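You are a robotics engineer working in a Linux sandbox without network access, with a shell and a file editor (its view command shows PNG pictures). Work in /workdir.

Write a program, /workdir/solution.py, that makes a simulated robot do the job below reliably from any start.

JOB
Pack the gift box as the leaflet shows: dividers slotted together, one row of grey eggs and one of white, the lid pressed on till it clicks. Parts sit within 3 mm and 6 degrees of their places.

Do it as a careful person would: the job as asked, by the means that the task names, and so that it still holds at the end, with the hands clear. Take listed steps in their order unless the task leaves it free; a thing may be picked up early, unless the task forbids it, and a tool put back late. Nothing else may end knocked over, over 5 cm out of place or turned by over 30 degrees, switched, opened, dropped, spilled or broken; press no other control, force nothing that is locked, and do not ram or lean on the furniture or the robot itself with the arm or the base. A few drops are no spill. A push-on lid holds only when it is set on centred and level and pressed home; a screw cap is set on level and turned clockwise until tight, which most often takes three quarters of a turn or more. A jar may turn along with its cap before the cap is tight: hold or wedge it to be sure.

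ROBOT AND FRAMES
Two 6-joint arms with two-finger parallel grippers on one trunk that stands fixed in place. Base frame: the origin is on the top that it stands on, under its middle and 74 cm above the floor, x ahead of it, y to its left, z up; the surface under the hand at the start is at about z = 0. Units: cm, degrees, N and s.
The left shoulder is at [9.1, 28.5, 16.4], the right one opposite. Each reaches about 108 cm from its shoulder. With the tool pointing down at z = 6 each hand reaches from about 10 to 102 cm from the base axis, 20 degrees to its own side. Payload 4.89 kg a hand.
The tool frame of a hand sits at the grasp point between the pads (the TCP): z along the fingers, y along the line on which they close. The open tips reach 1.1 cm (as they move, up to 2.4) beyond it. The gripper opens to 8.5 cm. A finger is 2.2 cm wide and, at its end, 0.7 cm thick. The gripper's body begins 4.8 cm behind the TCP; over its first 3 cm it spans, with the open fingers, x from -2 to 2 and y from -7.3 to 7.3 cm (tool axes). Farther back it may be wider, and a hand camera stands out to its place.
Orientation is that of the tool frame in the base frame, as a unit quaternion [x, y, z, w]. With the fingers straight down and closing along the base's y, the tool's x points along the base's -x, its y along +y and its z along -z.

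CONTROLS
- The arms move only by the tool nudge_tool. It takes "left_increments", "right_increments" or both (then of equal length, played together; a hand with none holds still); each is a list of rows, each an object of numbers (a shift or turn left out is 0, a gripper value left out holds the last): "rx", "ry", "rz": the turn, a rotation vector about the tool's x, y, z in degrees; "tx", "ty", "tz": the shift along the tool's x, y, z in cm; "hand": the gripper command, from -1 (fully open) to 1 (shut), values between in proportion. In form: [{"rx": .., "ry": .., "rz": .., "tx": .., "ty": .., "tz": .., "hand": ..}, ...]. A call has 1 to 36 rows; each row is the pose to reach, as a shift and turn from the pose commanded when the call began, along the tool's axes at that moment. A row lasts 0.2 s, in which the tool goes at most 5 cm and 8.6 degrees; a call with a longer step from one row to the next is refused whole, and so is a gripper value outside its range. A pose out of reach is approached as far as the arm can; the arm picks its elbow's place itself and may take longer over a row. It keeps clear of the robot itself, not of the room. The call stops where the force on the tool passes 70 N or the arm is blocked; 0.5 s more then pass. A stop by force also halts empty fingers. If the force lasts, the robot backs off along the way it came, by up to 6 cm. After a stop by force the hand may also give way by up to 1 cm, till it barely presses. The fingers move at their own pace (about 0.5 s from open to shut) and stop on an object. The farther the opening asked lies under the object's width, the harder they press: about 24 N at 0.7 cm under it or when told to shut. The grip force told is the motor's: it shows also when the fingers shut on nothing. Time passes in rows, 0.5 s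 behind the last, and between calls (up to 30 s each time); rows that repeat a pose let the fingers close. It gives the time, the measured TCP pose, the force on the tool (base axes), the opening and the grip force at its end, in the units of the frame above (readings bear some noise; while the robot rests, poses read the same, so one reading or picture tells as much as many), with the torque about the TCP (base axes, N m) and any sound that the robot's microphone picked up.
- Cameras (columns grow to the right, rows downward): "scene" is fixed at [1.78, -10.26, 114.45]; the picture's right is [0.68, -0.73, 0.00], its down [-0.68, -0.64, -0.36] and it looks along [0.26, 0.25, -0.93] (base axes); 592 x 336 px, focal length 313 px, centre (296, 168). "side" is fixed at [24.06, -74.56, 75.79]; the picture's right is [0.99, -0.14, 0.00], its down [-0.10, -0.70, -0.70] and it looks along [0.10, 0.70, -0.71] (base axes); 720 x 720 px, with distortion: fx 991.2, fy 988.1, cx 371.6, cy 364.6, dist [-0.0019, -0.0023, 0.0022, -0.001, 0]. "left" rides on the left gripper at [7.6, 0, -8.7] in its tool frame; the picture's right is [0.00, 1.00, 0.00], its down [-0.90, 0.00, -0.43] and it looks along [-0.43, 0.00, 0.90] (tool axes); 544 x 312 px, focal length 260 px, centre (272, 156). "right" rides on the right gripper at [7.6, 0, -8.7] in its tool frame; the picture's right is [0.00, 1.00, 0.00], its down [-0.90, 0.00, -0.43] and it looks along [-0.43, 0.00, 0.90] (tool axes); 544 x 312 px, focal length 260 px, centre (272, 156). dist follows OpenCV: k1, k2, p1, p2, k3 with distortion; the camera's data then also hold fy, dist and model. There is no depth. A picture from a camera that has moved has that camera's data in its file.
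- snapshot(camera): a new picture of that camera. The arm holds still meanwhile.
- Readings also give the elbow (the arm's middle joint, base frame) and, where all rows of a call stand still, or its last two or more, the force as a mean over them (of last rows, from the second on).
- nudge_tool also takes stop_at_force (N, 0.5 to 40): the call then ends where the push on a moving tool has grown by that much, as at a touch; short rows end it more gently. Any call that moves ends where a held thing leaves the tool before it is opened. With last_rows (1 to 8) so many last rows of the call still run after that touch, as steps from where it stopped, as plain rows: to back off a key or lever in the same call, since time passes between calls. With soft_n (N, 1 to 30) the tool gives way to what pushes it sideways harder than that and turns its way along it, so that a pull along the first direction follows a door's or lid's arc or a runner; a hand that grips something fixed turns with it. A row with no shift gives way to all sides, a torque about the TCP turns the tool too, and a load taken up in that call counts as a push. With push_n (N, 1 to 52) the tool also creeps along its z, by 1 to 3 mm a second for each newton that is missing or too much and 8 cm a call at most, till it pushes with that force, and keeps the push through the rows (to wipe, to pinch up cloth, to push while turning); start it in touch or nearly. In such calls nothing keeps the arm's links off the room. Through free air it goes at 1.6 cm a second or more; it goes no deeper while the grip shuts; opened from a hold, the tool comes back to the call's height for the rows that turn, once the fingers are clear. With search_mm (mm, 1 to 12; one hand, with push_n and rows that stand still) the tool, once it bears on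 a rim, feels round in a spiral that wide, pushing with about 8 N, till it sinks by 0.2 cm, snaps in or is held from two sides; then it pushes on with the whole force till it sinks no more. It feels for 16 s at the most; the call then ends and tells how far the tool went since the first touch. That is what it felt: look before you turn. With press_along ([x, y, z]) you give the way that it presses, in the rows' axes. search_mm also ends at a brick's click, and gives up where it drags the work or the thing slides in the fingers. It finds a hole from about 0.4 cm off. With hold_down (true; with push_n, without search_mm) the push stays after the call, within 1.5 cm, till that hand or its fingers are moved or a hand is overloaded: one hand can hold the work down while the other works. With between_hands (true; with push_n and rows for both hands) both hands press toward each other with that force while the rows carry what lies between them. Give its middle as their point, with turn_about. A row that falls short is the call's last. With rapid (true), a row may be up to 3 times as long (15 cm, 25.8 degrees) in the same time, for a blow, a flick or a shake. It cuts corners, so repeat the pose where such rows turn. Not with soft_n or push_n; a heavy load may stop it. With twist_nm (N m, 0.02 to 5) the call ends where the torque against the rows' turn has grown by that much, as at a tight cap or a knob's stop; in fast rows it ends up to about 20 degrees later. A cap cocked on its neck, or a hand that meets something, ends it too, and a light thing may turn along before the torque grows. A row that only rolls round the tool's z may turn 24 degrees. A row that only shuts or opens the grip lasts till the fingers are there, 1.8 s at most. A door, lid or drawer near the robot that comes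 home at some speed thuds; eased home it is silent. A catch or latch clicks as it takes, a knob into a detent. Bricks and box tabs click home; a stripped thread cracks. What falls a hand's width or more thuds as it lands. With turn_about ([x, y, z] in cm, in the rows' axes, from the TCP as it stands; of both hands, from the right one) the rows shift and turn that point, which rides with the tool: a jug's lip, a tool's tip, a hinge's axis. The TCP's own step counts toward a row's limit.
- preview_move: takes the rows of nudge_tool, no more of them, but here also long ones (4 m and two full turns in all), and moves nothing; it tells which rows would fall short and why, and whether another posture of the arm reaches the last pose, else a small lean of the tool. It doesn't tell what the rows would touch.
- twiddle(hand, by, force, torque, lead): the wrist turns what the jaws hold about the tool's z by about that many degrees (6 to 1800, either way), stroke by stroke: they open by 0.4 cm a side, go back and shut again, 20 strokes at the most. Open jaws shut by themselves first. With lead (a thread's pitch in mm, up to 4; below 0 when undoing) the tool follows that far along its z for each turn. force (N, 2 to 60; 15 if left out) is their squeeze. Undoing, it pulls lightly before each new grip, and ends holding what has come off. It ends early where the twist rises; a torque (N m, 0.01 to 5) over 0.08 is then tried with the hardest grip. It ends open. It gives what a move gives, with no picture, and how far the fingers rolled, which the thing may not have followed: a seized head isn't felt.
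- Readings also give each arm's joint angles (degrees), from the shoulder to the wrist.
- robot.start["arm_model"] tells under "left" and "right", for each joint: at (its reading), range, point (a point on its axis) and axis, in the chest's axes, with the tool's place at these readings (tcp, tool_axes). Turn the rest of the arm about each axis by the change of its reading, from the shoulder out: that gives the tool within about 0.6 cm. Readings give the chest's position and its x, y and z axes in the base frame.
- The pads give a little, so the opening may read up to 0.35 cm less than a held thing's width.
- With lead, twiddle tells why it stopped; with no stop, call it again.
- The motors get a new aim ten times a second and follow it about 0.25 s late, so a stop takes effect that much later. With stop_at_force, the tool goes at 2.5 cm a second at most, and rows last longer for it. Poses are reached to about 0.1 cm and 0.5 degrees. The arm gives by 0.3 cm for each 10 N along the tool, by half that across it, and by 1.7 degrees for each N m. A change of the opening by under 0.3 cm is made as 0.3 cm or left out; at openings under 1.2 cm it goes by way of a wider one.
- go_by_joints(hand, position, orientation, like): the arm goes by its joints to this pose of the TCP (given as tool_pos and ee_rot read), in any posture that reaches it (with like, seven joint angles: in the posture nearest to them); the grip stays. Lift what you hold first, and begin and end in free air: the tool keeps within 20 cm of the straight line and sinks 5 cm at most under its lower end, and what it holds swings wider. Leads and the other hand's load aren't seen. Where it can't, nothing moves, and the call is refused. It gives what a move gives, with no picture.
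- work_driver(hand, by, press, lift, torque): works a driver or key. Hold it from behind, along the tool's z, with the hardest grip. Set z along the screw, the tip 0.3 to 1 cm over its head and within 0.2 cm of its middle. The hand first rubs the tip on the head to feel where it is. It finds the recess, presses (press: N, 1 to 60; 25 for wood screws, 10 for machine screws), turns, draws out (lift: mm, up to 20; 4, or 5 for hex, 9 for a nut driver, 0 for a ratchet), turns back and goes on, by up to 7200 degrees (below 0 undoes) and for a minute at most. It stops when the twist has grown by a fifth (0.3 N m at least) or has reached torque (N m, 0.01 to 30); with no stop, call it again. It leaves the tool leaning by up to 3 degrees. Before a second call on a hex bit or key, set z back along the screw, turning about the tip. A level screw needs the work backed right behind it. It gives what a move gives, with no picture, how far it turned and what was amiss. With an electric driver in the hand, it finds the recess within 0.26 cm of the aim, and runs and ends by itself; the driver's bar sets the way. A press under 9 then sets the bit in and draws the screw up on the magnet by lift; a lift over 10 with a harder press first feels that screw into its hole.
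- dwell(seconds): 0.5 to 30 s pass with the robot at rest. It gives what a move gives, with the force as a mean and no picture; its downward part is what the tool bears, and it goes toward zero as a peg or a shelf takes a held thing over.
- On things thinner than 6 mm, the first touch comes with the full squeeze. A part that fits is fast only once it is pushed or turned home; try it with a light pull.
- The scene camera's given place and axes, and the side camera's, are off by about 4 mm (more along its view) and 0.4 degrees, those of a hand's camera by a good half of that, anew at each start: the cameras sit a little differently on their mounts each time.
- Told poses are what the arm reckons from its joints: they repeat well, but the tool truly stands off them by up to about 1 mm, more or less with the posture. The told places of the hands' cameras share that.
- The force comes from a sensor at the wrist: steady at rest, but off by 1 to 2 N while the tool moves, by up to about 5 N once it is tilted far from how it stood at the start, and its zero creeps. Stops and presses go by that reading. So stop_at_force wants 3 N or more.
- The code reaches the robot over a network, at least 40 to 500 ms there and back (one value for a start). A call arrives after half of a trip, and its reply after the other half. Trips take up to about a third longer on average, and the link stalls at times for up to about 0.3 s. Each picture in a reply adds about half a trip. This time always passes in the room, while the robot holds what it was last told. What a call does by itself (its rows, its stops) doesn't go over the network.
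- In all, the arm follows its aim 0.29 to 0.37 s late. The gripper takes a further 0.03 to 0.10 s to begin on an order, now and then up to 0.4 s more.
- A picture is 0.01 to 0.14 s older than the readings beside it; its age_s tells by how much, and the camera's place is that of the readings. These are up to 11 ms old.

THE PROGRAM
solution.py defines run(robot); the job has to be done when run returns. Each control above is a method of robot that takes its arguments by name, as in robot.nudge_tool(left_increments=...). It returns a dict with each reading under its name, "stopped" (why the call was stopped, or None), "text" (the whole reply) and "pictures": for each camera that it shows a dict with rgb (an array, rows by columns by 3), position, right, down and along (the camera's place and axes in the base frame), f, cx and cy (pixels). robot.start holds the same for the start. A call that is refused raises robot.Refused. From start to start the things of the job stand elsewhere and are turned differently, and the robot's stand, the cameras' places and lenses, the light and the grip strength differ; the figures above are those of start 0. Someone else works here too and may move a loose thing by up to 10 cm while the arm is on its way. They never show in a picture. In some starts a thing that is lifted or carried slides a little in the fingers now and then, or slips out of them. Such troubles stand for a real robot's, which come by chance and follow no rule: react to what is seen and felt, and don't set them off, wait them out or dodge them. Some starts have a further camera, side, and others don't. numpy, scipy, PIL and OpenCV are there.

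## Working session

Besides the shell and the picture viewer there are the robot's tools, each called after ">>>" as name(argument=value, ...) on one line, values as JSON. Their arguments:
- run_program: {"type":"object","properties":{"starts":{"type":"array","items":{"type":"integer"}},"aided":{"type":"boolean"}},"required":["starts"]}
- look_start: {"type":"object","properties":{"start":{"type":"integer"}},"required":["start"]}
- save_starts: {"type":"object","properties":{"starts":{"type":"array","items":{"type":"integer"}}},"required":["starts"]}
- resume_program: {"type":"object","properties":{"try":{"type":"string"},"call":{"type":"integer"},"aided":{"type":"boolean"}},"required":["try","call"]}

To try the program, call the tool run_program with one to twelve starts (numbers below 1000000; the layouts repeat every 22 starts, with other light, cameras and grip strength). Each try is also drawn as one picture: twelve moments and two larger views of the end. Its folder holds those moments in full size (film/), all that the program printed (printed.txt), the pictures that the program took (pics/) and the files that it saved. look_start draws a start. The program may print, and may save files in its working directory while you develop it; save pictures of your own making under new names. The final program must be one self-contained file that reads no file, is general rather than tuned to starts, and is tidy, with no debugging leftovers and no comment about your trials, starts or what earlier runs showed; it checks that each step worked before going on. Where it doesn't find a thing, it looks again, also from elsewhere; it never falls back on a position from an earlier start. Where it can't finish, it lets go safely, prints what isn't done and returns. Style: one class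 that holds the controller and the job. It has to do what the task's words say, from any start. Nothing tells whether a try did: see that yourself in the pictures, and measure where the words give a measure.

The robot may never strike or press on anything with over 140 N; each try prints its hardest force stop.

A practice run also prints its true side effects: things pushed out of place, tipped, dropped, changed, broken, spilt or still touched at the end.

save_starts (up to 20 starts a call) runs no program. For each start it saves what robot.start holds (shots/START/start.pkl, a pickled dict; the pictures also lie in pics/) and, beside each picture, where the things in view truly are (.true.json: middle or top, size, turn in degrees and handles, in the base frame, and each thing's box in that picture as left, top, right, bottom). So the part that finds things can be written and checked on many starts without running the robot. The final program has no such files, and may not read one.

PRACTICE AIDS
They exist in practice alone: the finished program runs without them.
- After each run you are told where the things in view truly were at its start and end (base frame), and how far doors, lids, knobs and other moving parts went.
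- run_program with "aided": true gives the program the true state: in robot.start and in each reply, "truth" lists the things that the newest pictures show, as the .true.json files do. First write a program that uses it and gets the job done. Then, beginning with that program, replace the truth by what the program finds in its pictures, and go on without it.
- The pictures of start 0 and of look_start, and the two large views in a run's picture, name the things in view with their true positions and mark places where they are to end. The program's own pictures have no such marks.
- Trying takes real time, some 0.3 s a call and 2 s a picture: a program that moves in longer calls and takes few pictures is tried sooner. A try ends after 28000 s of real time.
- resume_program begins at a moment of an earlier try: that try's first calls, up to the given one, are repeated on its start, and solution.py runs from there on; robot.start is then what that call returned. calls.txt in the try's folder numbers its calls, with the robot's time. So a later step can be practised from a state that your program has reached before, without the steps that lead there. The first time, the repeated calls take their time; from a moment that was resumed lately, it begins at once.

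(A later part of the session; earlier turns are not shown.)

```bash
cd /workdir; cat dev/lg.sh; echo; grep -n -v "^        " runs/021_start48/log.txt | grep -v "measure\|choose\|follow_thing\|approach/\|grasp/" | cut -c1-200 | head -150
```

```text
for r in "$@"; do echo "#### $r"; grep -E "SETBACK|SHORT|misfit [a-z]+ (0.[6-9]|[1-9i])|lower False| NO [01]|hand_over|thud" /workdir/runs/$r/log.txt | grep -v "take_stock lid" | sed 's/ cpu [0-9]*$//; s/  */ /g' | cut -c1-${W:-170}; done

1:  46.0 c25 p10 calibrate left [32.84 -3.80 0.00 92.25 0.00 0.00] err [0.00 0.06 0.00 0.25] tilt 0 [-7.60 0.04 8.62 90.08 -0.18 154.51] support 1.00 cpu 1
2:  78.8 c37 p14 calibrate right [32.82 -3.78 0.00 92.39 0.00 0.00] err [0.03 0.08 0.00 0.39] tilt 0 [-7.70 0.03 8.72 89.96 0.05 154.32] support 1.00 cpu 1
3:  78.8 c37 p14     fill/survey box n7 OK 0.91 [32.8 -3.7 0.0 92.3 0.0 0.0] err [0.07 0.10 0.00 0.32] tilt 0
4:  78.8 c37 p14     locate long n7 0.84 1.84 [48.8 -21.2 2.5 106.1 -1.7 1.1] err [0.02 -0.08 0.09 1.07] tilt 0
5:  78.8 c37 p14     locate short n7 0.88 1.86 [44.6 -22.2 2.5 106.1 -3.2 7.8] err [0.19 0.02 0.13 1.12] tilt 0
6:  78.8 c37 p14     locate short n7 0.87 1.83 [40.6 -23.3 2.5 -74.5 1.1 -4.4] err [-0.19 0.10 0.13 0.52] tilt 0
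7:  78.8 c37 p14     locate lid n7 0.98 1.93 [9.9 -16.4 -0.1 27.3 0.5 0.6] err [0.01 0.13 -0.06 -0.66] tilt 0
8:  78.8 c37 p14 take_stock 
19:  78.8 c37 p14 survey [53.2 1.3 0.0 0.1 0.0 0.0] cpu 11
21: 105.9 c44 p17     locate long n3 0.84 1.84 [48.7 -21.3 2.5 -74.4 -0.1 -1.8] err [0.09 -0.05 0.12 0.60] tilt 0
22: 105.9 c44 p17     locate short n3 0.97 1.91 [40.7 -23.5 2.5 105.8 0.5 -2.2] err [0.01 -0.07 0.09 0.81] tilt 0
23: 105.9 c44 p17     locate short n3 0.93 1.90 [44.7 -22.3 2.6 105.5 -0.0 -3.4] err [0.06 -0.03 0.23 0.47] tilt 0
24: 105.9 c44 p17     locate lid n3 0.05 1.03 [34.3 -6.1 0.1 -81.9 -12.2 -28.1] err [-26.34 2.26 0.14 70.07] tilt 0
25: 105.9 c44 p17 take_stock 
38: 124.2 c48 p18     fill/approach long n1 OK 0.87 [48.7 -21.2 2.5 -74.4 0.0 0.4] err [0.01 0.05 0.13 0.58] tilt 0
39: 127.9 c50 p19     fill/grasp long n1 OK 0.78 [48.7 -21.2 2.5 -74.4 0.1 0.9] err [0.03 0.04 0.13 0.58] tilt 0
40: 133.4 c53 p19 grasp opening 0.29 [1.94 0.00 -2.36 0.00 0.02 -0.00] cpu 0
41: 135.4 c54 p19 DROPPED long [48 -20 10 -75 -1 4]
42: 135.4 c54 p19 SETBACK in ['fill', 'lift'] the long divider was dropped for practice
43: 157.9 c63 p22     locate long n3 0.88 1.88 [48.7 -21.2 2.5 105.6 -0.1 0.3] err [0.03 -0.03 0.09 0.64] tilt 0
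44: 157.9 c63 p22     locate short n3 0.84 1.73 [44.6 -22.3 2.6 -74.0 0.1 -1.0] err [-0.07 -0.05 0.23 1.00] tilt 0
45: 157.9 c63 p22     locate short n3 0.97 1.97 [40.6 -23.5 2.4 -74.5 -0.8 -1.4] err [-0.00 0.02 0.02 0.45] tilt 0
46: 157.9 c63 p22     locate lid n3 0.14 0.65 [48.2 -21.4 -3.2 -74.4 -0.1 -7.3] err [-31.45 22.32 -3.22 77.57] tilt 0
47: 157.9 c63 p22 take_stock 
59: 181.9 c70 p25     locate long n3 0.87 1.85 [48.7 -21.1 2.5 -74.3 0.0 0.8] err [-0.04 0.04 0.09 0.74] tilt 0
60: 181.9 c70 p25     locate short n3 0.88 1.80 [44.7 -22.3 2.6 -74.4 0.4 0.9] err [-0.10 0.03 0.20 0.56] tilt 0
61: 181.9 c70 p25     locate short n3 0.97 1.97 [40.6 -23.4 2.5 105.9 0.5 1.3] err [0.04 -0.06 0.10 0.87] tilt 0
62: 181.9 c70 p25     locate lid n3 0.09 1.06 [34.4 -5.5 -1.2 91.7 5.0 29.2] err [26.77 -1.72 -1.22 63.66] tilt 0
63: 181.9 c70 p25 take_stock 
76: 199.5 c74 p26     fill/approach long n1 OK 0.87 [48.7 -21.2 2.5 -74.5 -0.0 0.3] err [-0.04 0.04 0.09 0.53] tilt 0
77: 203.1 c76 p27     fill/grasp long n1 OK 0.84 [48.7 -21.2 2.5 -74.5 -0.0 0.6] err [-0.02 0.02 0.09 0.54] tilt 0
78: 209.1 c79 p27 grasp opening 0.29 [1.88 0.00 -2.33 0.00 0.31 0.00] cpu 0
80: 210.7 c80 p27 SETBACK in ['fill', 'lift'] the long divider slipped out of the right hand
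81: 232.9 c89 p30     locate long n3 0.91 1.89 [48.7 -21.1 2.4 -74.6 0.1 0.7] err [-0.05 0.03 0.05 0.35] tilt 0
82: 232.9 c89 p30     locate short n3 0.91 1.79 [44.7 -22.3 2.6 105.7 0.3 -0.9] err [0.07 0.01 0.20 0.72] tilt 0
83: 232.9 c89 p30     locate short n3 0.95 1.95 [40.6 -23.5 2.4 -74.1 -1.2 -0.2] err [-0.03 0.04 0.03 0.86] tilt 0
84: 232.9 c89 p30     locate lid n3 0.08 0.66 [48.5 -22.3 -3.7 104.1 3.4 8.3] err [31.32 -23.20 -3.67 76.10] tilt 0
85: 232.9 c89 p30 take_stock 
97: 256.8 c96 p33     locate long n3 0.88 1.88 [48.7 -21.1 2.6 105.4 -0.2 -1.9] err [0.07 -0.05 0.17 0.40] tilt 0
98: 256.8 c96 p33     locate short n3 0.85 1.74 [44.7 -22.4 2.8 -74.2 0.3 1.7] err [-0.04 0.03 0.39 0.82] tilt 0
99: 256.8 c96 p33     locate short n3 0.87 1.87 [40.6 -23.5 2.5 105.3 0.7 1.0] err [-0.01 -0.03 0.13 0.33] tilt 0
100: 256.8 c96 p33     locate lid n3 0.10 0.57 [48.3 -22.0 -3.2 -74.6 0.1 -7.9] err [-31.26 22.85 -3.15 77.44] tilt 0
101: 256.8 c96 p33 take_stock 
114: 271.6 c99 p34     fill/approach long n1 OK 0.82 [48.7 -21.1 2.6 105.4 0.0 -0.0] err [0.05 -0.01 0.17 0.40] tilt 0
115: 275.3 c101 p35     fill/grasp long n1 OK 0.78 [48.7 -21.1 2.6 105.4 0.0 -0.1] err [0.05 -0.03 0.17 0.37] tilt 0
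116: 280.8 c104 p35 grasp opening 0.29 [1.93 0.00 -2.39 -180.00 0.17 -0.00] cpu 0
117: 283.2 c105 p35 lift opening 0.29 cpu 0
118: 285.4 c106 p35 DROPPED long [36 -4 12 -85 -0 0]
119: 285.4 c106 p35 SETBACK in ['fill', 'align'] the long divider was dropped for practice
120: 298.6 c113 p38     locate long n3 0.44 1.21 [39.7 -19.1 1.9 104.0 4.6 -0.8] err [-10.13 -0.52 0.52 13.99] tilt 19
121: 298.6 c113 p38     locate short n3 0.83 1.83 [40.6 -23.3 2.5 -74.2 0.3 -0.1] err [-0.18 0.04 0.13 0.83] tilt 0
122: 298.6 c113 p38     locate short n3 0.94 1.94 [44.7 -22.2 2.5 105.5 -0.5 -1.3] err [0.23 -0.02 0.11 0.48] tilt 0
123: 298.6 c113 p38     locate lid n3 0.14 1.14 [33.7 -3.1 -1.3 92.3 0.1 42.1] err [27.20 0.69 -1.33 64.30] tilt 0
124: 298.6 c113 p38 take_stock 
134: 342.5 c129 p45     select/survey box n7 OK 0.76 [32.8 -3.8 0.0 92.4 0.0 0.0] err [-0.00 0.02 0.00 0.39] tilt 0
135: 342.5 c129 p45     locate long n7 0.43 1.15 [39.6 -19.2 2.2 -75.6 -5.4 2.0] err [10.17 0.43 0.84 14.41] tilt 19
136: 342.5 c129 p45     locate short n7 0.44 1.29 [39.6 -18.2 1.4 102.7 -3.6 -19.1] err [5.34 -0.38 -0.96 -2.29] tilt 0
137: 342.5 c129 p45     locate lid n7 0.99 1.93 [9.9 -16.5 -0.2 -152.3 -0.1 0.1] err [0.06 -0.01 -0.18 -0.33] tilt 0
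138: 342.5 c129 p45 take_stock 
146: 342.5 c129 p45 survey [53.6 2.0 0.0 -2.4 0.0 0.0] cpu 21
147: 342.5 c129 p45 SETBACK in ['fill', 'select'] no long divider is seen
148: 405.1 c146 p52     fill/survey box n7 OK 0.85 [32.8 -3.8 0.0 92.3 0.0 0.0] err [-0.04 0.05 0.00 0.35] tilt 0
149: 405.1 c146 p52     locate long n7 0.48 1.11 [39.7 -19.4 2.0 103.7 5.0 -1.6] err [-10.36 -0.54 0.65 13.67] tilt 19
150: 405.1 c146 p52     locate short n7 0.87 1.81 [44.7 -22.4 2.3 -74.5 2.5 -4.9] err [-0.04 -0.01 -0.12 0.46] tilt 0
151: 405.1 c146 p52     locate short n7 0.70 1.41 [39.1 -4.8 1.2 -89.5 0.2 21.5] err [-18.46 -0.88 -1.16 -14.54] tilt 0
152: 405.1 c146 p52     locate lid n7 0.97 1.87 [9.9 -16.5 -0.1 27.7 0.4 0.8] err [-0.09 0.04 -0.11 -0.25] tilt 0
153: 405.1 c146 p52 take_stock 
164: 405.1 c146 p52 survey [53.3 1.4 0.0 -1.1 0.0 0.0] cpu 26
166: 444.2 c152 p55     locate long n3 0.54 1.14 [39.5 -19.3 2.6 105.5 -0.8 1.1] err [-10.29 -0.28 1.21 15.47] tilt 19
167: 444.2 c152 p55     locate short n3 1.00 2.00 [44.7 -22.3 2.6 -74.4 0.3 -0.2] err [-0.13 -0.01 0.17 0.65] tilt 0
168: 444.2 c152 p55     locate short n3 0.77 1.52 [39.3 -13.1 1.5 -89.7 -0.4 18.7] err [-10.39 1.41 -0.91 -14.66] tilt 0
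169: 444.2 c152 p55     locate lid n3 0.03 1.03 [33.4 -5.2 -0.8 -92.9 10.3 -17.6] err [-25.98 1.02 -0.80 59.09] tilt 0
170: 444.2 c152 p55 take_stock 
184: 463.6 c155 p56     fill/approach long n1 OK 0.47 [39.4 -19.3 2.5 106.4 0.0 -0.6] err [-10.33 -0.16 1.14 16.44] tilt 19
185: 467.3 c157 p57     fill/grasp long n1 NO 0.44 [39.5 -19.3 2.5 105.3 0.1 -0.7] err [-10.27 -0.34 1.14 15.31] tilt 19
186: 467.3 c157 p57 SETBACK in ['fill', 'grasp'] the long divider is no longer where it was seen
187: 493.5 c172 p64     fill/survey box n7 OK 0.82 [32.8 -3.8 0.0 92.6 0.0 0.0] err [0.04 0.02 0.00 0.57] tilt 0
188: 493.5 c172 p64     locate long n7 0.59 1.33 [46.1 -26.4 1.9 -72.5 5.1 -177.5] err [17.44 6.90 0.51 17.49] tilt 19
189: 493.5 c172 p64     locate short n7 0.41 1.20 [39.4 -18.3 2.1 -77.5 0.6 8.6] err [-5.29 0.20 -0.25 -2.55] tilt 0
190: 493.5 c172 p64     locate lid n7 0.93 1.85 [10.0 -16.6 -0.0 -152.1 -0.0 1.0] err [0.04 0.10 -0.01 -0.06] tilt 0
191: 493.5 c172 p64 take_stock 
200: 493.5 c172 p64 survey [53.4 1.0 0.0 0.9 0.0 0.0] cpu 23
202: 534.2 c179 p67     locate long n3 0.59 1.46 [39.8 -19.4 1.7 -76.9 -10.9 1.0] err [10.35 0.56 0.26 13.05] tilt 19
203: 534.2 c179 p67     locate short n3 0.91 1.89 [44.6 -22.4 2.6 105.5 0.3 1.7] err [0.03 0.07 0.24 0.48] tilt 0
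204: 534.2 c179 p67     locate short n3 0.81 1.73 [39.1 -4.8 1.2 89.9 -1.1 -20.3] err [18.41 0.88 -1.17 -15.10] tilt 0
205: 534.2 c179 p67     locate lid n3 0.12 1.12 [35.5 -5.7 -1.3 -87.4 -4.0 -18.0] err [-27.62 2.46 -1.31 64.56] tilt 0
206: 534.2 c179 p67 take_stock 
219: 551.4 c182 p68     fill/approach long n1 OK 0.54 [39.4 -19.4 1.7 -73.9 -10.9 0.2] err [10.41 0.24 0.25 16.12] tilt 19
220: 555.0 c184 p69     fill/grasp long n1 OK 0.46 [39.5 -19.4 1.6 -74.5 -10.8 0.7] err [10.40 0.31 0.25 15.49] tilt 19
221: 560.8 c187 p69 grasp opening 0.32 [1.96 -0.00 -2.39 -0.00 -0.07 -0.00] cpu 0
222: 563.0 c188 p69 lift opening 0.32 cpu 0
233: 593.4 c205 p75     stop ['lower'] right {'stop_at_force': 6} [24.59 -6.44 4.35 -83.57 -9.29 2.00]  
234: 594.9 c206 p75     stop ['lower'] right {'stop_at_force': 12} [24.59 -6.47 4.35 -83.57 -9.37 1.92]  
235: 594.9 c206 p75 lower True off [-0.04 0.03 0.31 0.21 0.12 0.11] cpu 0
236: 618.3 c215 p77     fill/misfit box n2 OK 0.89 [24.7 -7.0 0.0 96.2 0.0 0.0] err [0.05 0.03 0.00 0.24] tilt 0
237: 618.3 c215 p77     fill/misfit long n2 OK 0.58 [24.8 -7.2 1.9 -82.8 17.2 0.2] err [8.56 0.04 -2.70 0.21] tilt 18
238: 618.3 c215 p77 misfit long 3.91 [-0.25 -0.10 0.10 -179.03 17.21 0.18] true [8.36 0.13 2.80 1.00] cpu 1
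240: 636.3 c222 p80     select/study box n3 OK 0.92 [24.6 -6.9 0.0 96.3 0.0 0.0] err [0.06 0.05 0.00 0.26] tilt 0
241: 636.3 c222 p80     locate long n3 0.90 1.88 [23.7 1.2 4.6 97.4 -17.7 -0.3] err [-0.08 0.01 0.02 0.36] tilt 18
242: 636.3 c222 p80     locate short n3 0.89 1.89 [45.0 -22.1 1.9 111.0 -5.0 9.1] err [0.22 -0.38 -0.52 5.97] tilt 0
243: 636.3 c222 p80     locate short n3 0.98 1.98 [40.6 -23.3 2.5 106.5 -1.8 2.7] err [0.19 -0.01 0.09 1.50] tilt 0
244: 636.3 c222 p80     locate lid n3 0.93 1.82 [8.8 -17.2 -0.1 23.7 -0.1 -1.8] err [0.06 -0.25 -0.05 -0.27] tilt 0
245: 636.3 c222 p80 take_stock 
258: 647.0 c225 p81     fill/approach long n1 OK 0.94 [23.7 1.2 4.6 97.3 -17.7 0.2] err [-0.08 -0.04 0.02 0.29] tilt 18
259: 650.6 c227 p82     fill/grasp long n1 OK 0.95 [23.8 1.2 4.6 97.3 -17.5 0.3] err [-0.09 -0.06 -0.01 0.34] tilt 18
260: 656.3 c230 p82 grasp opening 0.29 [1.91 0.00 -2.33 0.00 -0.08 0.00] cpu 0
261: 658.6 c231 p82 lift opening 0.29 cpu 0
268: 682.9 c244 p86     stop ['lower'] right {'stop_at_force': 6} [24.81 -9.09 4.22 96.00 0.32 0.02]  
269: 684.3 c245 p86     stop ['lower'] right {'stop_at_force': 12} [24.81 -9.08 4.21 96.08 0.32 0.02]  
270: 684.3 c245 p86 lower True off [-0.02 0.04 0.02 -0.04 0.14 0.16] cpu 0
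271: 707.9 c254 p88     fill/misfit box n2 OK 0.89 [24.6 -7.1 0.0 96.2 0.0 0.0] err [-0.02 -0.02 0.00 0.23] tilt 0
272: 707.9 c254 p88     fill/misfit long n2 OK 0.73 [24.6 -6.8 1.9 96.3 0.2 0.1] err [0.32 -0.02 0.05 0.32] tilt 0
273: 707.9 c254 p88 misfit long 0.27 [0.34 0.00 0.05 0.09 0.23 0.07] true [0.00 0.00 0.00 -0.00] cpu 1
274: 707.9 c254 p88 fill ======== long (0, 0) True cpu 176
276: 730.7 c261 p91     locate short n3 0.92 1.81 [40.7 -23.5 2.6 106.0 0.9 -1.7] err [-0.03 -0.09 0.18 0.99] tilt 0
277: 730.7 c261 p91     locate short n3 0.86 1.86 [44.6 -22.4 2.7 105.5 0.2 -177.6] err [-0.01 0.06 0.27 0.45] tilt 0
278: 730.7 c261 p91     locate lid n3 0.88 1.77 [8.8 -17.1 0.1 -156.3 0.2 -0.3] err [-0.11 0.18 0.06 -0.27] tilt 0
279: 730.7 c261 p91 take_stock 
291: 739.8 c264 p92     fill/approach short n1 NO 0.00 [39.1 -4.8 1.2 89.9 -1.1 -20.3] err [18.41 0.88 -1.17 -15.10] tilt 0
292: 739.8 c264 p92 SETBACK in ['fill', 'approach'] the short divider is no longer where it was seen
293: 759.4 c272 p95     locate short n3 0.94 1.94 [44.7 -22.2 2.6 105.6 -1.1 -1.2] err [0.23 -0.09 0.23 0.57] tilt 0
294: 759.4 c272 p95     locate short n3 0.93 1.93 [40.7 -23.3 2.6 -74.5 1.0 1.4] err [-0.19 0.16 0.23 0.53] tilt 0
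295: 759.4 c272 p95     locate lid n3 0.17 1.15 [26.9 -6.9 -3.1 96.2 -0.0 27.7] err [20.78 1.77 -3.09 72.18] tilt 0
296: 759.4 c272 p95 take_stock 
306: 785.9 c279 p98     locate short n3 0.95 1.95 [40.6 -23.5 2.6 -74.4 -0.1 -0.9] err [-0.03 -0.00 0.16 0.59] tilt 0
307: 785.9 c279 p98     locate short n3 0.95 1.95 [44.6 -22.3 2.6 105.5 0.1 1.3] err [0.09 0.07 0.25 0.52] tilt 0
308: 785.9 c279 p98     locate lid n3 0.15 1.15 [28.4 -7.0 -3.2 -83.7 -0.0 -8.7] err [-22.10 -1.06 -3.22 72.25] tilt 0
309: 785.9 c279 p98 take_stock 
320: 803.0 c283 p99     fill/approach short n1 OK 0.81 [40.6 -23.5 2.6 -74.1 0.0 0.3] err [-0.03 0.02 0.16 0.94] tilt 0
321: 806.7 c285 p100     fill/grasp short n1 OK 0.89 [40.6 -23.5 2.6 -74.3 0.0 0.4] err [-0.03 0.05 0.16 0.73] tilt 0
322: 812.5 c288 p100 grasp opening 0.29 [-2.31 0.00 -2.37 0.00 -0.35 0.00] cpu 0
323: 814.5 c289 p100 DROPPED short [41 -26 9 -74 -0 0]
324: 814.5 c289 p100 SETBACK in ['fill', 'lift'] the short divider was dropped for practice
325: 828.2 c296 p103     locate short n3 0.95 1.95 [44.7 -22.3 2.6 105.5 -0.2 0.1] err [0.08 0.02 0.16 0.48] tilt 0
326: 828.2 c296 p103     locate short n3 0.93 1.93 [40.6 -23.5 2.5 105.8 -0.4 -0.2] err [0.05 -0.02 0.14 -0.15] tilt 0
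327: 828.2 c296 p103     locate lid n3 0.18 1.18 [27.3 -6.2 -3.3 96.4 1.4 20.4] err [21.47 2.30 -3.31 72.44] tilt 0
328: 828.2 c296 p103 take_stock 
338: 852.5 c303 p106     locate short n3 0.96 1.90 [40.7 -23.6 2.6 -73.8 -0.7 -178.2] err [-0.00 0.11 0.15 0.21] tilt 0
339: 852.5 c303 p106     locate short n3 0.88 1.88 [44.7 -22.4 2.6 -74.5 0.2 -1.3] err [0.00 -0.03 0.25 0.53] tilt 0
340: 852.5 c303 p106     locate lid n3 0.88 1.82 [7.4 -17.3 -0.8 -155.7 -0.8 0.1] err [1.26 -0.19 -0.78 0.33] tilt 0
341: 852.5 c303 p106 take_stock 
352: 865.8 c307 p107     fill/approach short n1 OK 0.73 [40.6 -23.6 2.5 -73.7 0.0 0.1] err [-0.01 -0.03 0.12 0.28] tilt 0
353: 869.5 c309 p108     fill/grasp short n1 OK 0.89 [40.6 -23.6 2.5 -74.0 0.0 0.0] err [-0.02 -0.01 0.12 -0.04] tilt 0
354: 875.0 c312 p108 grasp opening 0.29 [-2.28 -0.00 -2.32 0.00 -0.22 -0.00] cpu 0
355: 877.3 c313 p108 lift opening 0.29 cpu 0
362: 898.2 c323 p112     stop ['lower'] right {'stop_at_force': 6} [27.25 -9.95 4.32 5.95 1.55 -1.18]  
363: 899.6 c324 p112     stop ['lower'] right {'stop_at_force': 12} [27.25 -9.94 4.30 5.95 1.09 -1.20]  
364: 899.6 c324 p112 lower True off [0.03 0.02 0.03 0.09 -0.33 0.11] cpu 0
365: 922.5 c333 p114     fill/misfit box n2 OK 0.89 [24.6 -7.1 0.0 96.0 0.0 0.0] err [0.02 0.04 0.00 0.04] tilt 0
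366: 922.5 c333 p114     fill/misfit short n2 OK 0.91 [24.9 -10.2 1.9 5.5 -0.5 0.1] err [-0.02 0.07 0.09 -0.47] tilt 0
```

View /workdir/runs/021_start48/film.png

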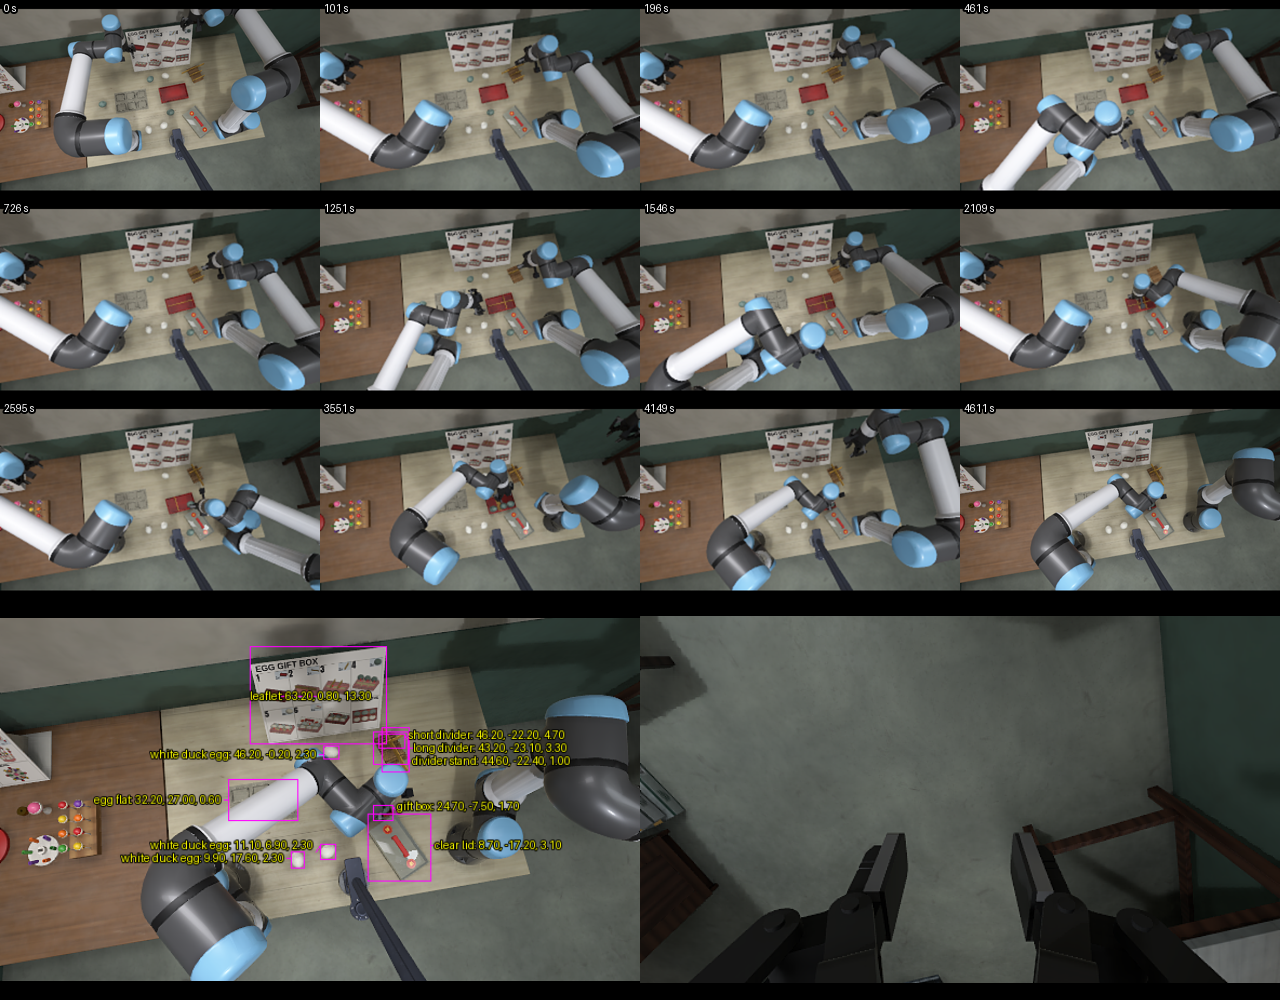

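```bash
cd /workdir; sed -n 366,760p runs/021_start48/log.txt | grep -v "^        " | grep -v "locate lid\|take_stock\|measure box\|approach" | sed 's/ cpu [0-9]*$//; s/  */ /g' | cut -c1-170 | head -190
```

```text
 922.5 c333 p114 fill/misfit short n2 OK 0.91 [24.9 -10.2 1.9 5.5 -0.5 0.1] err [-0.02 0.07 0.09 -0.47] tilt 0
 922.5 c333 p114 misfit short 0.15 [0.02 0.03 0.09 179.49 -0.46 0.06] true [0.04 0.08 0.00 0.00]
 922.5 c333 p114 fill ======== short (-3.13, 0) True
 922.5 c333 p114 choose short right grip [2.3 0.0 2.4 0.0 0.0 0.0] play 2.0 cost -8.3 direct True
 938.7 c340 p117 locate short n3 0.97 1.92 [44.6 -22.4 2.5 106.0 0.7 0.6] err [0.04 0.00 0.13 -0.00] tilt 0
 938.7 c340 p117 choose short right grip [2.3 0.0 2.4 0.0 0.0 0.0] play 2.0 cost -8.3 direct True
 938.7 c340 p117 choose short right grip [2.3 0.0 2.4 0.0 0.0 0.0] play 2.0 cost -8.3 direct True
 953.1 c345 p119 fill/grasp short n1 OK 0.67 [44.6 -22.3 2.5 105.6 -0.0 0.3] err [0.09 -0.00 0.12 -0.45] tilt 0
 959.0 c348 p119 grasp opening 0.29 [-2.30 0.00 -2.42 0.00 0.16 -0.00]
 961.4 c349 p119 DROPPED short [44 -20 13 105 -0 -0]
 961.4 c349 p119 SETBACK in ['fill', 'lift'] the short divider was dropped for practice
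 981.7 c357 p122 locate short n3 0.85 1.85 [46.0 -21.9 1.7 -74.2 0.4 -114.6] err [-0.01 0.00 0.02 -0.23] tilt 114
 981.7 c357 p122 choose short right grip [-5.3 -1.0 -0.4 0.0 0.0 114.6] play 2.0 cost 6.1 direct False
 999.2 c364 p125 locate short n3 0.92 1.92 [46.0 -21.9 1.7 105.8 -0.0 -65.4] err [-0.02 -0.01 0.04 -0.23] tilt 114
 999.2 c364 p125 choose short right grip [5.3 1.0 -0.4 0.0 0.0 -114.6] play 2.0 cost 6.4 direct False
 999.2 c364 p125 choose short right grip [5.3 1.0 -0.4 0.0 0.0 -114.6] play 2.0 cost 6.4 direct False
1017.1 c369 p127 fill/grasp short n1 OK 0.91 [46.0 -21.9 1.7 105.9 0.2 114.0] err [-0.02 -0.04 -0.01 -0.08] tilt 114
1024.0 c373 p127 SETBACK in ['fill', 'grasp'] the right hand did not get hold of the short divider
1045.5 c381 p130 locate short n3 0.79 1.79 [46.3 -22.2 2.6 -73.4 1.5 -2.0] err [-0.05 -0.02 0.23 0.64] tilt 180
1045.5 c381 p130 choose short right grip [2.3 0.0 2.4 0.0 0.0 0.0] play 2.0 cost -8.3 direct True
1061.4 c388 p133 locate short n3 0.89 1.86 [46.2 -22.2 2.6 106.3 0.5 2.5] err [0.04 0.08 0.21 0.30] tilt 180
1061.4 c388 p133 choose short right grip [2.3 0.0 2.4 0.0 0.0 0.0] play 2.0 cost -8.3 direct True
1061.4 c388 p133 choose short right grip [2.3 0.0 2.4 0.0 0.0 0.0] play 2.0 cost -8.3 direct True
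1073.7 c393 p135 fill/grasp short n1 OK 0.79 [46.3 -22.1 2.6 106.6 0.0 -0.4] err [0.08 -0.04 0.21 0.64] tilt 180
1079.5 c396 p135 grasp opening 0.29 [-2.32 0.00 -2.39 0.00 0.18 -0.00]
1081.9 c397 p135 lift opening 0.29
1091.1 c401 p137 align/measure short n2 OK 0.65 [24.2 -4.0 9.6 -173.8 0.2 -1.3] err [0.10 -0.08 -0.00 0.17] tilt 180
1094.6 c404 p139 align/measure short n2 OK 0.72 [24.3 -3.9 5.4 -173.9 0.1 -0.3] err [0.07 -0.08 -0.08 0.14] tilt 179
1098.2 c406 p139 stop ['lower'] right {'stop_at_force': 6} [22.03 -4.12 7.39 -174.50 -0.21 1.94] 
1098.2 c406 p139 lower False off [-0.01 -0.06 2.93 -0.26 -0.02 0.30]
1103.2 c411 p141 align/measure short n2 OK 0.63 [24.3 -3.9 9.9 -173.9 0.9 1.0] err [0.07 -0.06 0.05 0.14] tilt 179
1106.9 c414 p143 align/measure short n2 OK 0.73 [24.3 -3.9 5.5 -173.9 0.1 -1.2] err [0.06 -0.08 -0.01 0.09] tilt 179
1111.7 c416 p143 stop ['lower'] right {'stop_at_force': 6} [22.06 -4.22 5.79 -174.52 -1.34 1.66] 
1111.7 c416 p143 lower False off [-0.01 0.02 1.32 -0.23 -0.15 0.16]
1116.5 c421 p145 align/measure short n2 OK 0.60 [24.3 -4.0 9.8 -173.9 -0.4 1.2] err [0.07 -0.03 -0.01 0.14] tilt 178
1120.2 c424 p147 align/measure short n2 OK 0.71 [24.3 -4.1 5.5 -173.9 0.4 0.0] err [0.06 -0.05 0.02 0.07] tilt 179
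1125.1 c426 p147 stop ['lower'] right {'stop_at_force': 6} [22.01 -4.35 5.79 -174.04 -1.16 0.17] 
1125.1 c426 p147 lower False off [-0.06 -0.07 1.32 0.09 -0.01 -0.21]
1129.8 c431 p149 align/measure short n2 OK 0.63 [24.3 -4.1 9.9 -174.0 -0.0 0.2] err [0.12 -0.05 -0.01 0.03] tilt 179
1133.5 c434 p151 align/measure short n2 OK 0.71 [24.4 -4.2 5.4 -174.1 -0.5 0.1] err [0.04 -0.01 -0.13 -0.06] tilt 179
1137.5 c436 p151 stop ['lower'] right {'stop_at_force': 6} [22.14 -4.27 7.33 -174.15 -0.45 -0.14] 
1137.5 c436 p151 lower False off [-0.06 -0.06 2.80 -0.04 0.17 -0.29]
1142.5 c441 p153 align/measure short n2 OK 0.63 [24.3 -4.2 10.0 -174.2 1.8 0.6] err [0.02 -0.04 0.03 0.75] tilt 179
1146.2 c444 p155 align/measure short n2 OK 0.74 [24.3 -4.0 5.4 -173.9 -0.5 0.2] err [0.05 -0.06 -0.12 0.06] tilt 179
1150.1 c446 p155 stop ['lower'] right {'stop_at_force': 6} [22.24 -4.48 7.42 -174.26 -1.79 -0.89] 
1150.1 c446 p155 lower False off [-0.05 -0.00 2.94 -0.05 -0.06 -0.13]
1155.1 c451 p157 align/measure short n2 OK 0.68 [24.3 -4.1 9.9 -174.1 0.2 -0.9] err [0.06 -0.09 0.03 -0.10] tilt 179
1158.7 c454 p159 align/measure short n2 OK 0.75 [24.4 -4.1 5.5 -174.2 0.1 0.5] err [-0.03 -0.07 -0.03 -0.24] tilt 180
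1163.9 c456 p159 stop ['lower'] right {'stop_at_force': 6} [22.01 -4.28 5.74 -173.80 -1.57 -0.77] 
1163.9 c456 p159 lower False off [-0.03 -0.08 1.29 0.23 0.13 -0.07]
1198.5 c469 p162 locate short n3 0.84 1.84 [46.4 -22.1 2.5 -73.3 2.0 -0.7] err [-0.03 0.07 0.10 0.74] tilt 180
1198.5 c469 p162 choose short right grip [2.3 0.0 2.4 0.0 0.0 0.0] play 2.0 cost -8.3 direct True
1214.4 c476 p165 locate short n3 0.87 1.84 [46.4 -22.2 2.6 106.3 0.6 -2.1] err [0.03 -0.07 0.24 0.33] tilt 180
1214.4 c476 p165 choose short right grip [2.3 0.0 2.4 0.0 0.0 0.0] play 2.0 cost -8.3 direct True
1214.4 c476 p165 choose short right grip [2.3 0.0 2.4 0.0 0.0 0.0] play 2.0 cost -8.3 direct True
1228.7 c481 p167 fill/grasp short n1 OK 0.86 [46.3 -22.2 2.6 106.4 0.0 0.0] err [0.03 -0.06 0.24 0.39] tilt 180
1234.3 c484 p167 grasp opening 0.29 [-2.32 -0.00 -2.39 0.00 0.00 0.00]
1235.8 c485 p167 stop ['lift'] right {} [45.66 -19.92 11.70 106.10 0.02 -0.16] stopped in row 5 (right hand): the held thing left the tool; the commanded pose is now the 
1235.8 c485 p167 SETBACK in ['fill', 'lift'] the short divider slipped out of the right hand
1256.4 c493 p170 locate short n3 0.81 1.81 [46.3 -22.1 2.6 105.9 -1.2 -1.5] err [0.02 -0.07 0.22 -0.15] tilt 180
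1256.4 c493 p170 choose short right grip [2.3 0.0 2.4 0.0 0.0 0.0] play 2.0 cost -8.3 direct True
1278.7 c500 p173 locate short n3 0.78 1.78 [46.2 -22.1 2.7 -74.3 0.4 -0.4] err [0.02 0.04 0.27 -0.31] tilt 180
1278.7 c500 p173 choose short right grip [2.3 0.0 2.4 0.0 0.0 0.0] play 2.0 cost -8.3 direct True
1278.7 c500 p173 choose short right grip [2.3 0.0 2.4 0.0 0.0 0.0] play 2.0 cost -8.3 direct True
1296.7 c506 p175 fill/grasp short n1 OK 0.92 [46.2 -22.1 2.7 -74.1 0.0 -0.9] err [0.02 0.03 0.28 -0.09] tilt 180
1302.5 c509 p175 grasp opening 0.29 [-2.32 -0.00 -2.34 0.00 0.11 0.00]
1304.8 c510 p175 lift opening 0.29
1310.9 c514 p177 align/measure short n2 OK 0.73 [24.4 -4.2 9.5 6.6 1.2 0.9] err [0.07 0.06 -0.04 0.61] tilt 180
1314.5 c517 p179 align/measure short n2 OK 0.92 [24.2 -4.0 5.6 5.9 -2.4 0.5] err [-0.02 0.06 -0.04 -0.10] tilt 179
1316.8 c520 p181 align/measure short n2 OK 0.93 [24.3 -4.1 5.5 6.1 -0.5 -0.2] err [-0.01 -0.03 -0.06 0.06] tilt 178
1320.9 c522 p181 stop ['lower'] right {'stop_at_force': 6} [26.69 -3.86 7.08 5.71 1.66 -1.18] 
1320.9 c522 p181 lower False off [-0.02 -0.02 2.68 0.18 0.21 -0.17]
1337.6 c529 p183 align/measure short n2 OK 0.63 [24.1 -4.2 10.0 5.5 3.7 -0.5] err [-0.10 0.04 0.13 0.52] tilt 176
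1341.0 c532 p185 align/measure short n2 OK 0.65 [24.3 -4.1 5.4 6.0 -0.2 0.1] err [-0.13 0.02 -0.00 0.01] tilt 179
1345.0 c534 p185 stop ['lower'] right {'stop_at_force': 6} [26.72 -3.80 7.36 5.74 -1.80 -0.66] 
1345.0 c534 p185 lower False off [-0.06 0.06 2.94 -0.06 -0.25 0.22]
1361.8 c541 p187 align/measure short n2 OK 0.70 [24.5 -4.1 9.7 6.3 1.6 -0.3] err [0.00 -0.02 -0.07 0.25] tilt 179
1365.3 c544 p189 align/measure short n2 OK 0.80 [24.2 -4.1 5.4 6.3 -2.9 0.4] err [-0.02 -0.00 -0.16 0.27] tilt 178
1367.6 c547 p191 align/measure short n2 OK 0.89 [24.3 -4.1 5.6 5.7 0.1 -0.2] err [0.04 -0.05 -0.11 0.67] tilt 178
1372.6 c549 p191 stop ['lower'] right {'stop_at_force': 6} [26.74 -3.73 5.69 5.96 -0.18 -0.93] 
1372.6 c549 p191 lower False off [0.01 0.03 1.29 0.08 0.22 -0.07]
1392.1 c557 p193 align/measure short n2 OK 0.72 [24.4 -4.1 9.8 6.3 2.2 0.1] err [0.06 -0.04 -0.10 0.26] tilt 179
1395.6 c560 p195 align/measure short n2 OK 0.90 [24.2 -4.1 5.5 6.0 -2.0 0.0] err [0.01 0.00 -0.06 -0.01] tilt 179
1399.7 c562 p195 stop ['lower'] right {'stop_at_force': 6} [26.61 -3.88 7.24 5.73 -0.53 -0.94] 
1399.7 c562 p195 lower False off [0.02 0.03 2.80 -0.09 -0.14 0.14]
1419.2 c570 p197 align/measure short n2 OK 0.70 [24.4 -4.1 9.9 5.9 3.9 -0.0] err [0.06 0.05 -0.10 -0.08] tilt 177
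1422.8 c573 p199 align/measure short n2 OK 0.88 [24.3 -4.1 5.5 5.6 -1.9 -0.2] err [-0.04 0.04 -0.11 -0.35] tilt 178
1426.9 c575 p199 stop ['lower'] right {'stop_at_force': 6} [26.45 -3.74 7.23 6.09 -2.04 -0.57] 
1426.9 c575 p199 lower False off [-0.07 0.03 2.83 0.22 0.09 0.35]
1446.4 c583 p201 align/measure short n2 OK 0.69 [24.4 -4.1 9.8 6.4 2.5 0.1] err [0.08 -0.01 -0.05 0.36] tilt 179
1450.0 c586 p203 align/measure short n2 OK 0.88 [24.3 -4.1 5.5 5.9 -2.6 0.3] err [0.00 0.04 -0.12 0.91] tilt 179
1455.0 c588 p203 stop ['lower'] right {'stop_at_force': 6} [26.74 -3.90 5.68 5.64 -2.13 -1.02] 
1455.0 c588 p203 lower False off [0.04 -0.00 1.28 -0.09 -0.16 0.10]
1467.3 c592 p203 stop ['free_hands'] right {'stop_at_force': 4} [46.97 -24.32 5.07 -74.15 -0.12 -0.92] 
1491.9 c608 p210 fill/survey box n7 OK 0.85 [24.7 -7.3 0.0 95.5 0.0 0.0] err [0.02 0.01 0.00 -0.48] tilt 0
1491.9 c608 p210 locate short n7 0.81 1.81 [46.2 -21.8 2.1 106.5 -2.0 10.8] err [0.14 -0.05 -0.32 0.50] tilt 180
1491.9 c608 p210 survey [53.6 -0.2 0.0 0.7 0.0 0.0]
1491.9 c608 p210 choose short right grip [2.3 0.0 2.4 0.0 0.0 0.0] play 2.0 cost -5.3 direct True
1522.0 c614 p213 locate short n3 0.77 1.77 [46.3 -21.9 2.7 -74.7 0.5 3.4] err [-0.05 0.11 0.26 -0.69] tilt 180
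1522.0 c614 p213 choose short right grip [2.3 0.0 2.4 0.0 0.0 0.0] play 2.0 cost -8.3 direct True
1522.0 c614 p213 choose short right grip [2.3 0.0 2.4 0.0 0.0 0.0] play 2.0 cost -8.3 direct True
1538.3 c620 p215 fill/grasp short n1 OK 0.93 [46.2 -22.0 2.7 -74.4 0.0 -1.6] err [0.03 0.02 0.26 -0.39] tilt 180
1543.9 c623 p215 grasp opening 0.29 [-2.27 0.00 -2.37 -0.00 0.27 0.00]
1546.0 c624 p215 lift opening 0.29
1554.4 c628 p217 align/measure short n2 OK 0.78 [24.4 -4.2 9.4 6.2 1.1 1.1] err [0.05 0.02 -0.07 0.17] tilt 180
1557.9 c631 p219 align/measure short n2 OK 0.79 [24.3 -4.1 5.5 5.5 -2.3 0.4] err [0.03 0.08 -0.10 0.54] tilt 179
1561.7 c633 p219 stop ['lower'] right {'stop_at_force': 6} [26.63 -3.90 7.31 5.84 0.75 -1.22] 
1561.7 c633 p219 lower False off [0.00 -0.06 2.76 0.23 -0.11 -0.19]
1580.6 c641 p221 align/measure short n2 OK 0.65 [24.3 -4.1 9.9 5.6 0.8 -0.3] err [-0.03 0.00 0.00 0.60] tilt 178
1584.2 c644 p223 align/measure short n2 OK 0.73 [24.3 -4.2 5.4 5.9 1.1 0.1] err [0.03 0.01 -0.05 -0.14] tilt 179
1589.2 c646 p223 stop ['lower'] right {'stop_at_force': 6} [26.59 -3.90 5.81 5.73 -0.65 -0.72] 
1589.2 c646 p223 lower False off [0.01 0.00 1.28 -0.11 0.14 0.37]
1607.8 c654 p225 align/measure short n2 OK 0.66 [24.3 -4.2 9.8 6.0 1.1 -0.1] err [0.04 0.02 -0.06 -0.05] tilt 179
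1611.3 c657 p227 align/measure short n2 OK 0.85 [24.3 -4.2 5.5 6.0 -2.5 0.4] err [0.02 0.02 -0.04 -0.01] tilt 178
1616.3 c659 p227 stop ['lower'] right {'stop_at_force': 6} [26.66 -3.78 5.75 5.84 0.97 -1.10] 
1616.3 c659 p227 lower False off [-0.01 0.01 1.26 -0.02 0.29 -0.00]
1635.1 c667 p229 align/measure short n2 OK 0.65 [24.3 -4.1 10.0 6.1 1.2 -0.3] err [0.03 0.05 -0.04 0.11] tilt 178
1638.8 c670 p231 align/measure short n2 OK 0.74 [24.1 -4.1 5.4 5.9 0.3 0.1] err [0.05 0.05 -0.08 -0.11] tilt 179
1642.4 c672 p231 stop ['lower'] right {'stop_at_force': 6} [26.39 -3.93 7.48 6.32 -0.75 -0.96] 
1642.4 c672 p231 lower False off [0.10 0.03 2.93 0.07 -0.27 0.11]
1661.1 c680 p233 align/measure short n2 OK 0.70 [24.1 -4.2 9.9 6.6 -0.5 -0.1] err [0.05 0.02 0.01 0.56] tilt 179
1664.7 c683 p235 align/measure short n2 OK 0.83 [24.1 -4.2 5.5 5.9 -1.3 0.0] err [0.03 -0.02 -0.04 -0.09] tilt 179
1668.9 c685 p235 stop ['lower'] right {'stop_at_force': 6} [26.39 -3.83 6.85 6.41 1.56 -1.18] 
1668.9 c685 p235 lower False off [-0.03 0.02 2.47 0.46 0.35 -0.12]
1687.6 c693 p237 align/measure short n2 OK 0.72 [24.2 -4.2 9.8 6.1 5.0 0.1] err [0.04 0.01 -0.07 0.13] tilt 174
1691.2 c696 p239 align/measure short n2 OK 0.80 [24.2 -4.2 5.5 6.1 0.7 -0.1] err [-0.03 0.04 -0.05 0.14] tilt 179
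1696.1 c698 p239 stop ['lower'] right {'stop_at_force': 6} [26.43 -4.00 5.92 5.77 -4.89 -0.82] 
1696.1 c698 p239 lower False off [0.05 0.01 1.30 -0.11 -0.34 0.12]
1708.1 c702 p239 stop ['free_hands'] right {'stop_at_force': 4} [46.80 -24.12 5.34 -74.47 -0.26 -1.67] 
1723.2 c710 p242 locate short n3 0.85 1.85 [46.0 -22.0 2.6 105.4 0.2 3.3] err [-0.01 0.09 0.18 0.38] tilt 180
1723.2 c710 p242 choose short right grip [2.3 0.0 2.4 0.0 0.0 0.0] play 2.0 cost -8.3 direct True
1745.8 c717 p245 locate short n3 0.86 1.86 [46.1 -21.9 2.5 -74.6 0.3 5.6] err [-0.10 0.03 0.13 0.39] tilt 180
1745.8 c717 p245 choose short right grip [2.3 0.0 2.4 0.0 0.0 0.0] play 2.0 cost -8.3 direct True
1745.8 c717 p245 choose short right grip [2.3 0.0 2.4 0.0 0.0 0.0] play 2.0 cost -8.3 direct True
1762.4 c723 p247 fill/grasp short n1 OK 0.84 [46.0 -22.0 2.5 -74.0 0.0 -0.8] err [0.01 -0.06 0.13 0.97] tilt 180
1768.2 c726 p247 grasp opening 0.29 [-2.22 0.00 -2.34 -0.00 -0.44 0.00]
1770.5 c727 p247 lift opening 0.29
1788.5 c734 p249 align/measure short n2 OK 0.63 [24.3 -4.2 9.6 6.2 -0.6 -0.6] err [0.10 -0.02 -0.04 0.15] tilt 180
1792.0 c737 p251 align/measure short n2 OK 0.74 [24.2 -4.3 5.4 6.2 0.3 1.1] err [0.10 0.03 -0.12 0.17] tilt 179
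1795.9 c739 p251 stop ['lower'] right {'stop_at_force': 6} [26.50 -3.98 7.13 6.07 0.84 -0.76] 
1795.9 c739 p251 lower False off [0.03 -0.01 2.79 0.25 -0.03 0.18]
1813.6 c747 p253 align/measure short n2 OK 0.70 [24.2 -4.3 10.0 6.3 0.7 -0.1] err [-0.01 0.01 0.01 0.29] tilt 179
1817.3 c750 p255 align/measure short n2 OK 0.68 [24.3 -4.2 5.4 6.0 0.2 0.2] err [0.03 -0.02 -0.09 -0.01] tilt 179
1821.3 c752 p255 stop ['lower'] right {'stop_at_force': 6} [26.46 -3.89 7.16 6.07 0.06 -1.14] 
1821.3 c752 p255 lower False off [0.01 0.08 2.88 0.13 0.18 -0.04]
1839.9 c760 p257 align/measure short n2 OK 0.68 [24.2 -4.3 9.8 5.6 2.0 -0.2] err [-0.02 0.05 -0.01 0.59] tilt 179
1843.5 c763 p259 align/measure short n2 OK 0.83 [24.3 -4.2 5.5 6.2 -3.1 0.0] err [-0.03 -0.02 -0.09 0.22] tilt 178
1848.8 c765 p259 stop ['lower'] right {'stop_at_force': 6} [26.71 -3.84 5.54 5.84 0.74 -1.11] 
1848.8 c765 p259 lower False off [0.05 0.03 1.23 -0.05 0.09 -0.00]
1867.2 c773 p261 align/measure short n2 OK 0.62 [24.3 -4.2 9.7 6.1 -1.8 -0.1] err [-0.05 0.00 0.00 0.10] tilt 178
1870.8 c776 p263 align/measure short n2 OK 0.70 [24.4 -4.2 5.3 6.2 -1.8 0.1] err [0.02 -0.02 -0.18 0.20] tilt 179
1874.8 c778 p263 stop ['lower'] right {'stop_at_force': 6} [26.65 -3.97 7.09 5.24 4.07 -1.19] 
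1874.8 c778 p263 lower False off [0.02 0.02 2.66 0.05 0.05 -0.01]
1890.8 c785 p265 align/measure short n2 OK 0.62 [24.2 -4.2 10.0 5.6 2.7 -0.3] err [-0.14 0.00 0.05 0.63] tilt 177
1894.5 c788 p267 align/measure short n2 OK 0.66 [24.4 -4.2 5.3 5.6 -0.7 0.2] err [-0.18 0.04 -0.14 0.60] tilt 179
1899.5 c790 p267 stop ['lower'] right {'stop_at_force': 6} [26.71 -3.79 5.73 5.72 2.11 -0.81] 
1899.5 c790 p267 lower False off [-0.02 0.00 1.23 0.20 -0.11 0.21]
1913.4 c796 p269 align/measure short n2 OK 0.62 [24.4 -4.1 10.0 5.5 0.8 -0.4] err [-0.15 -0.01 0.10 0.53] tilt 179
```

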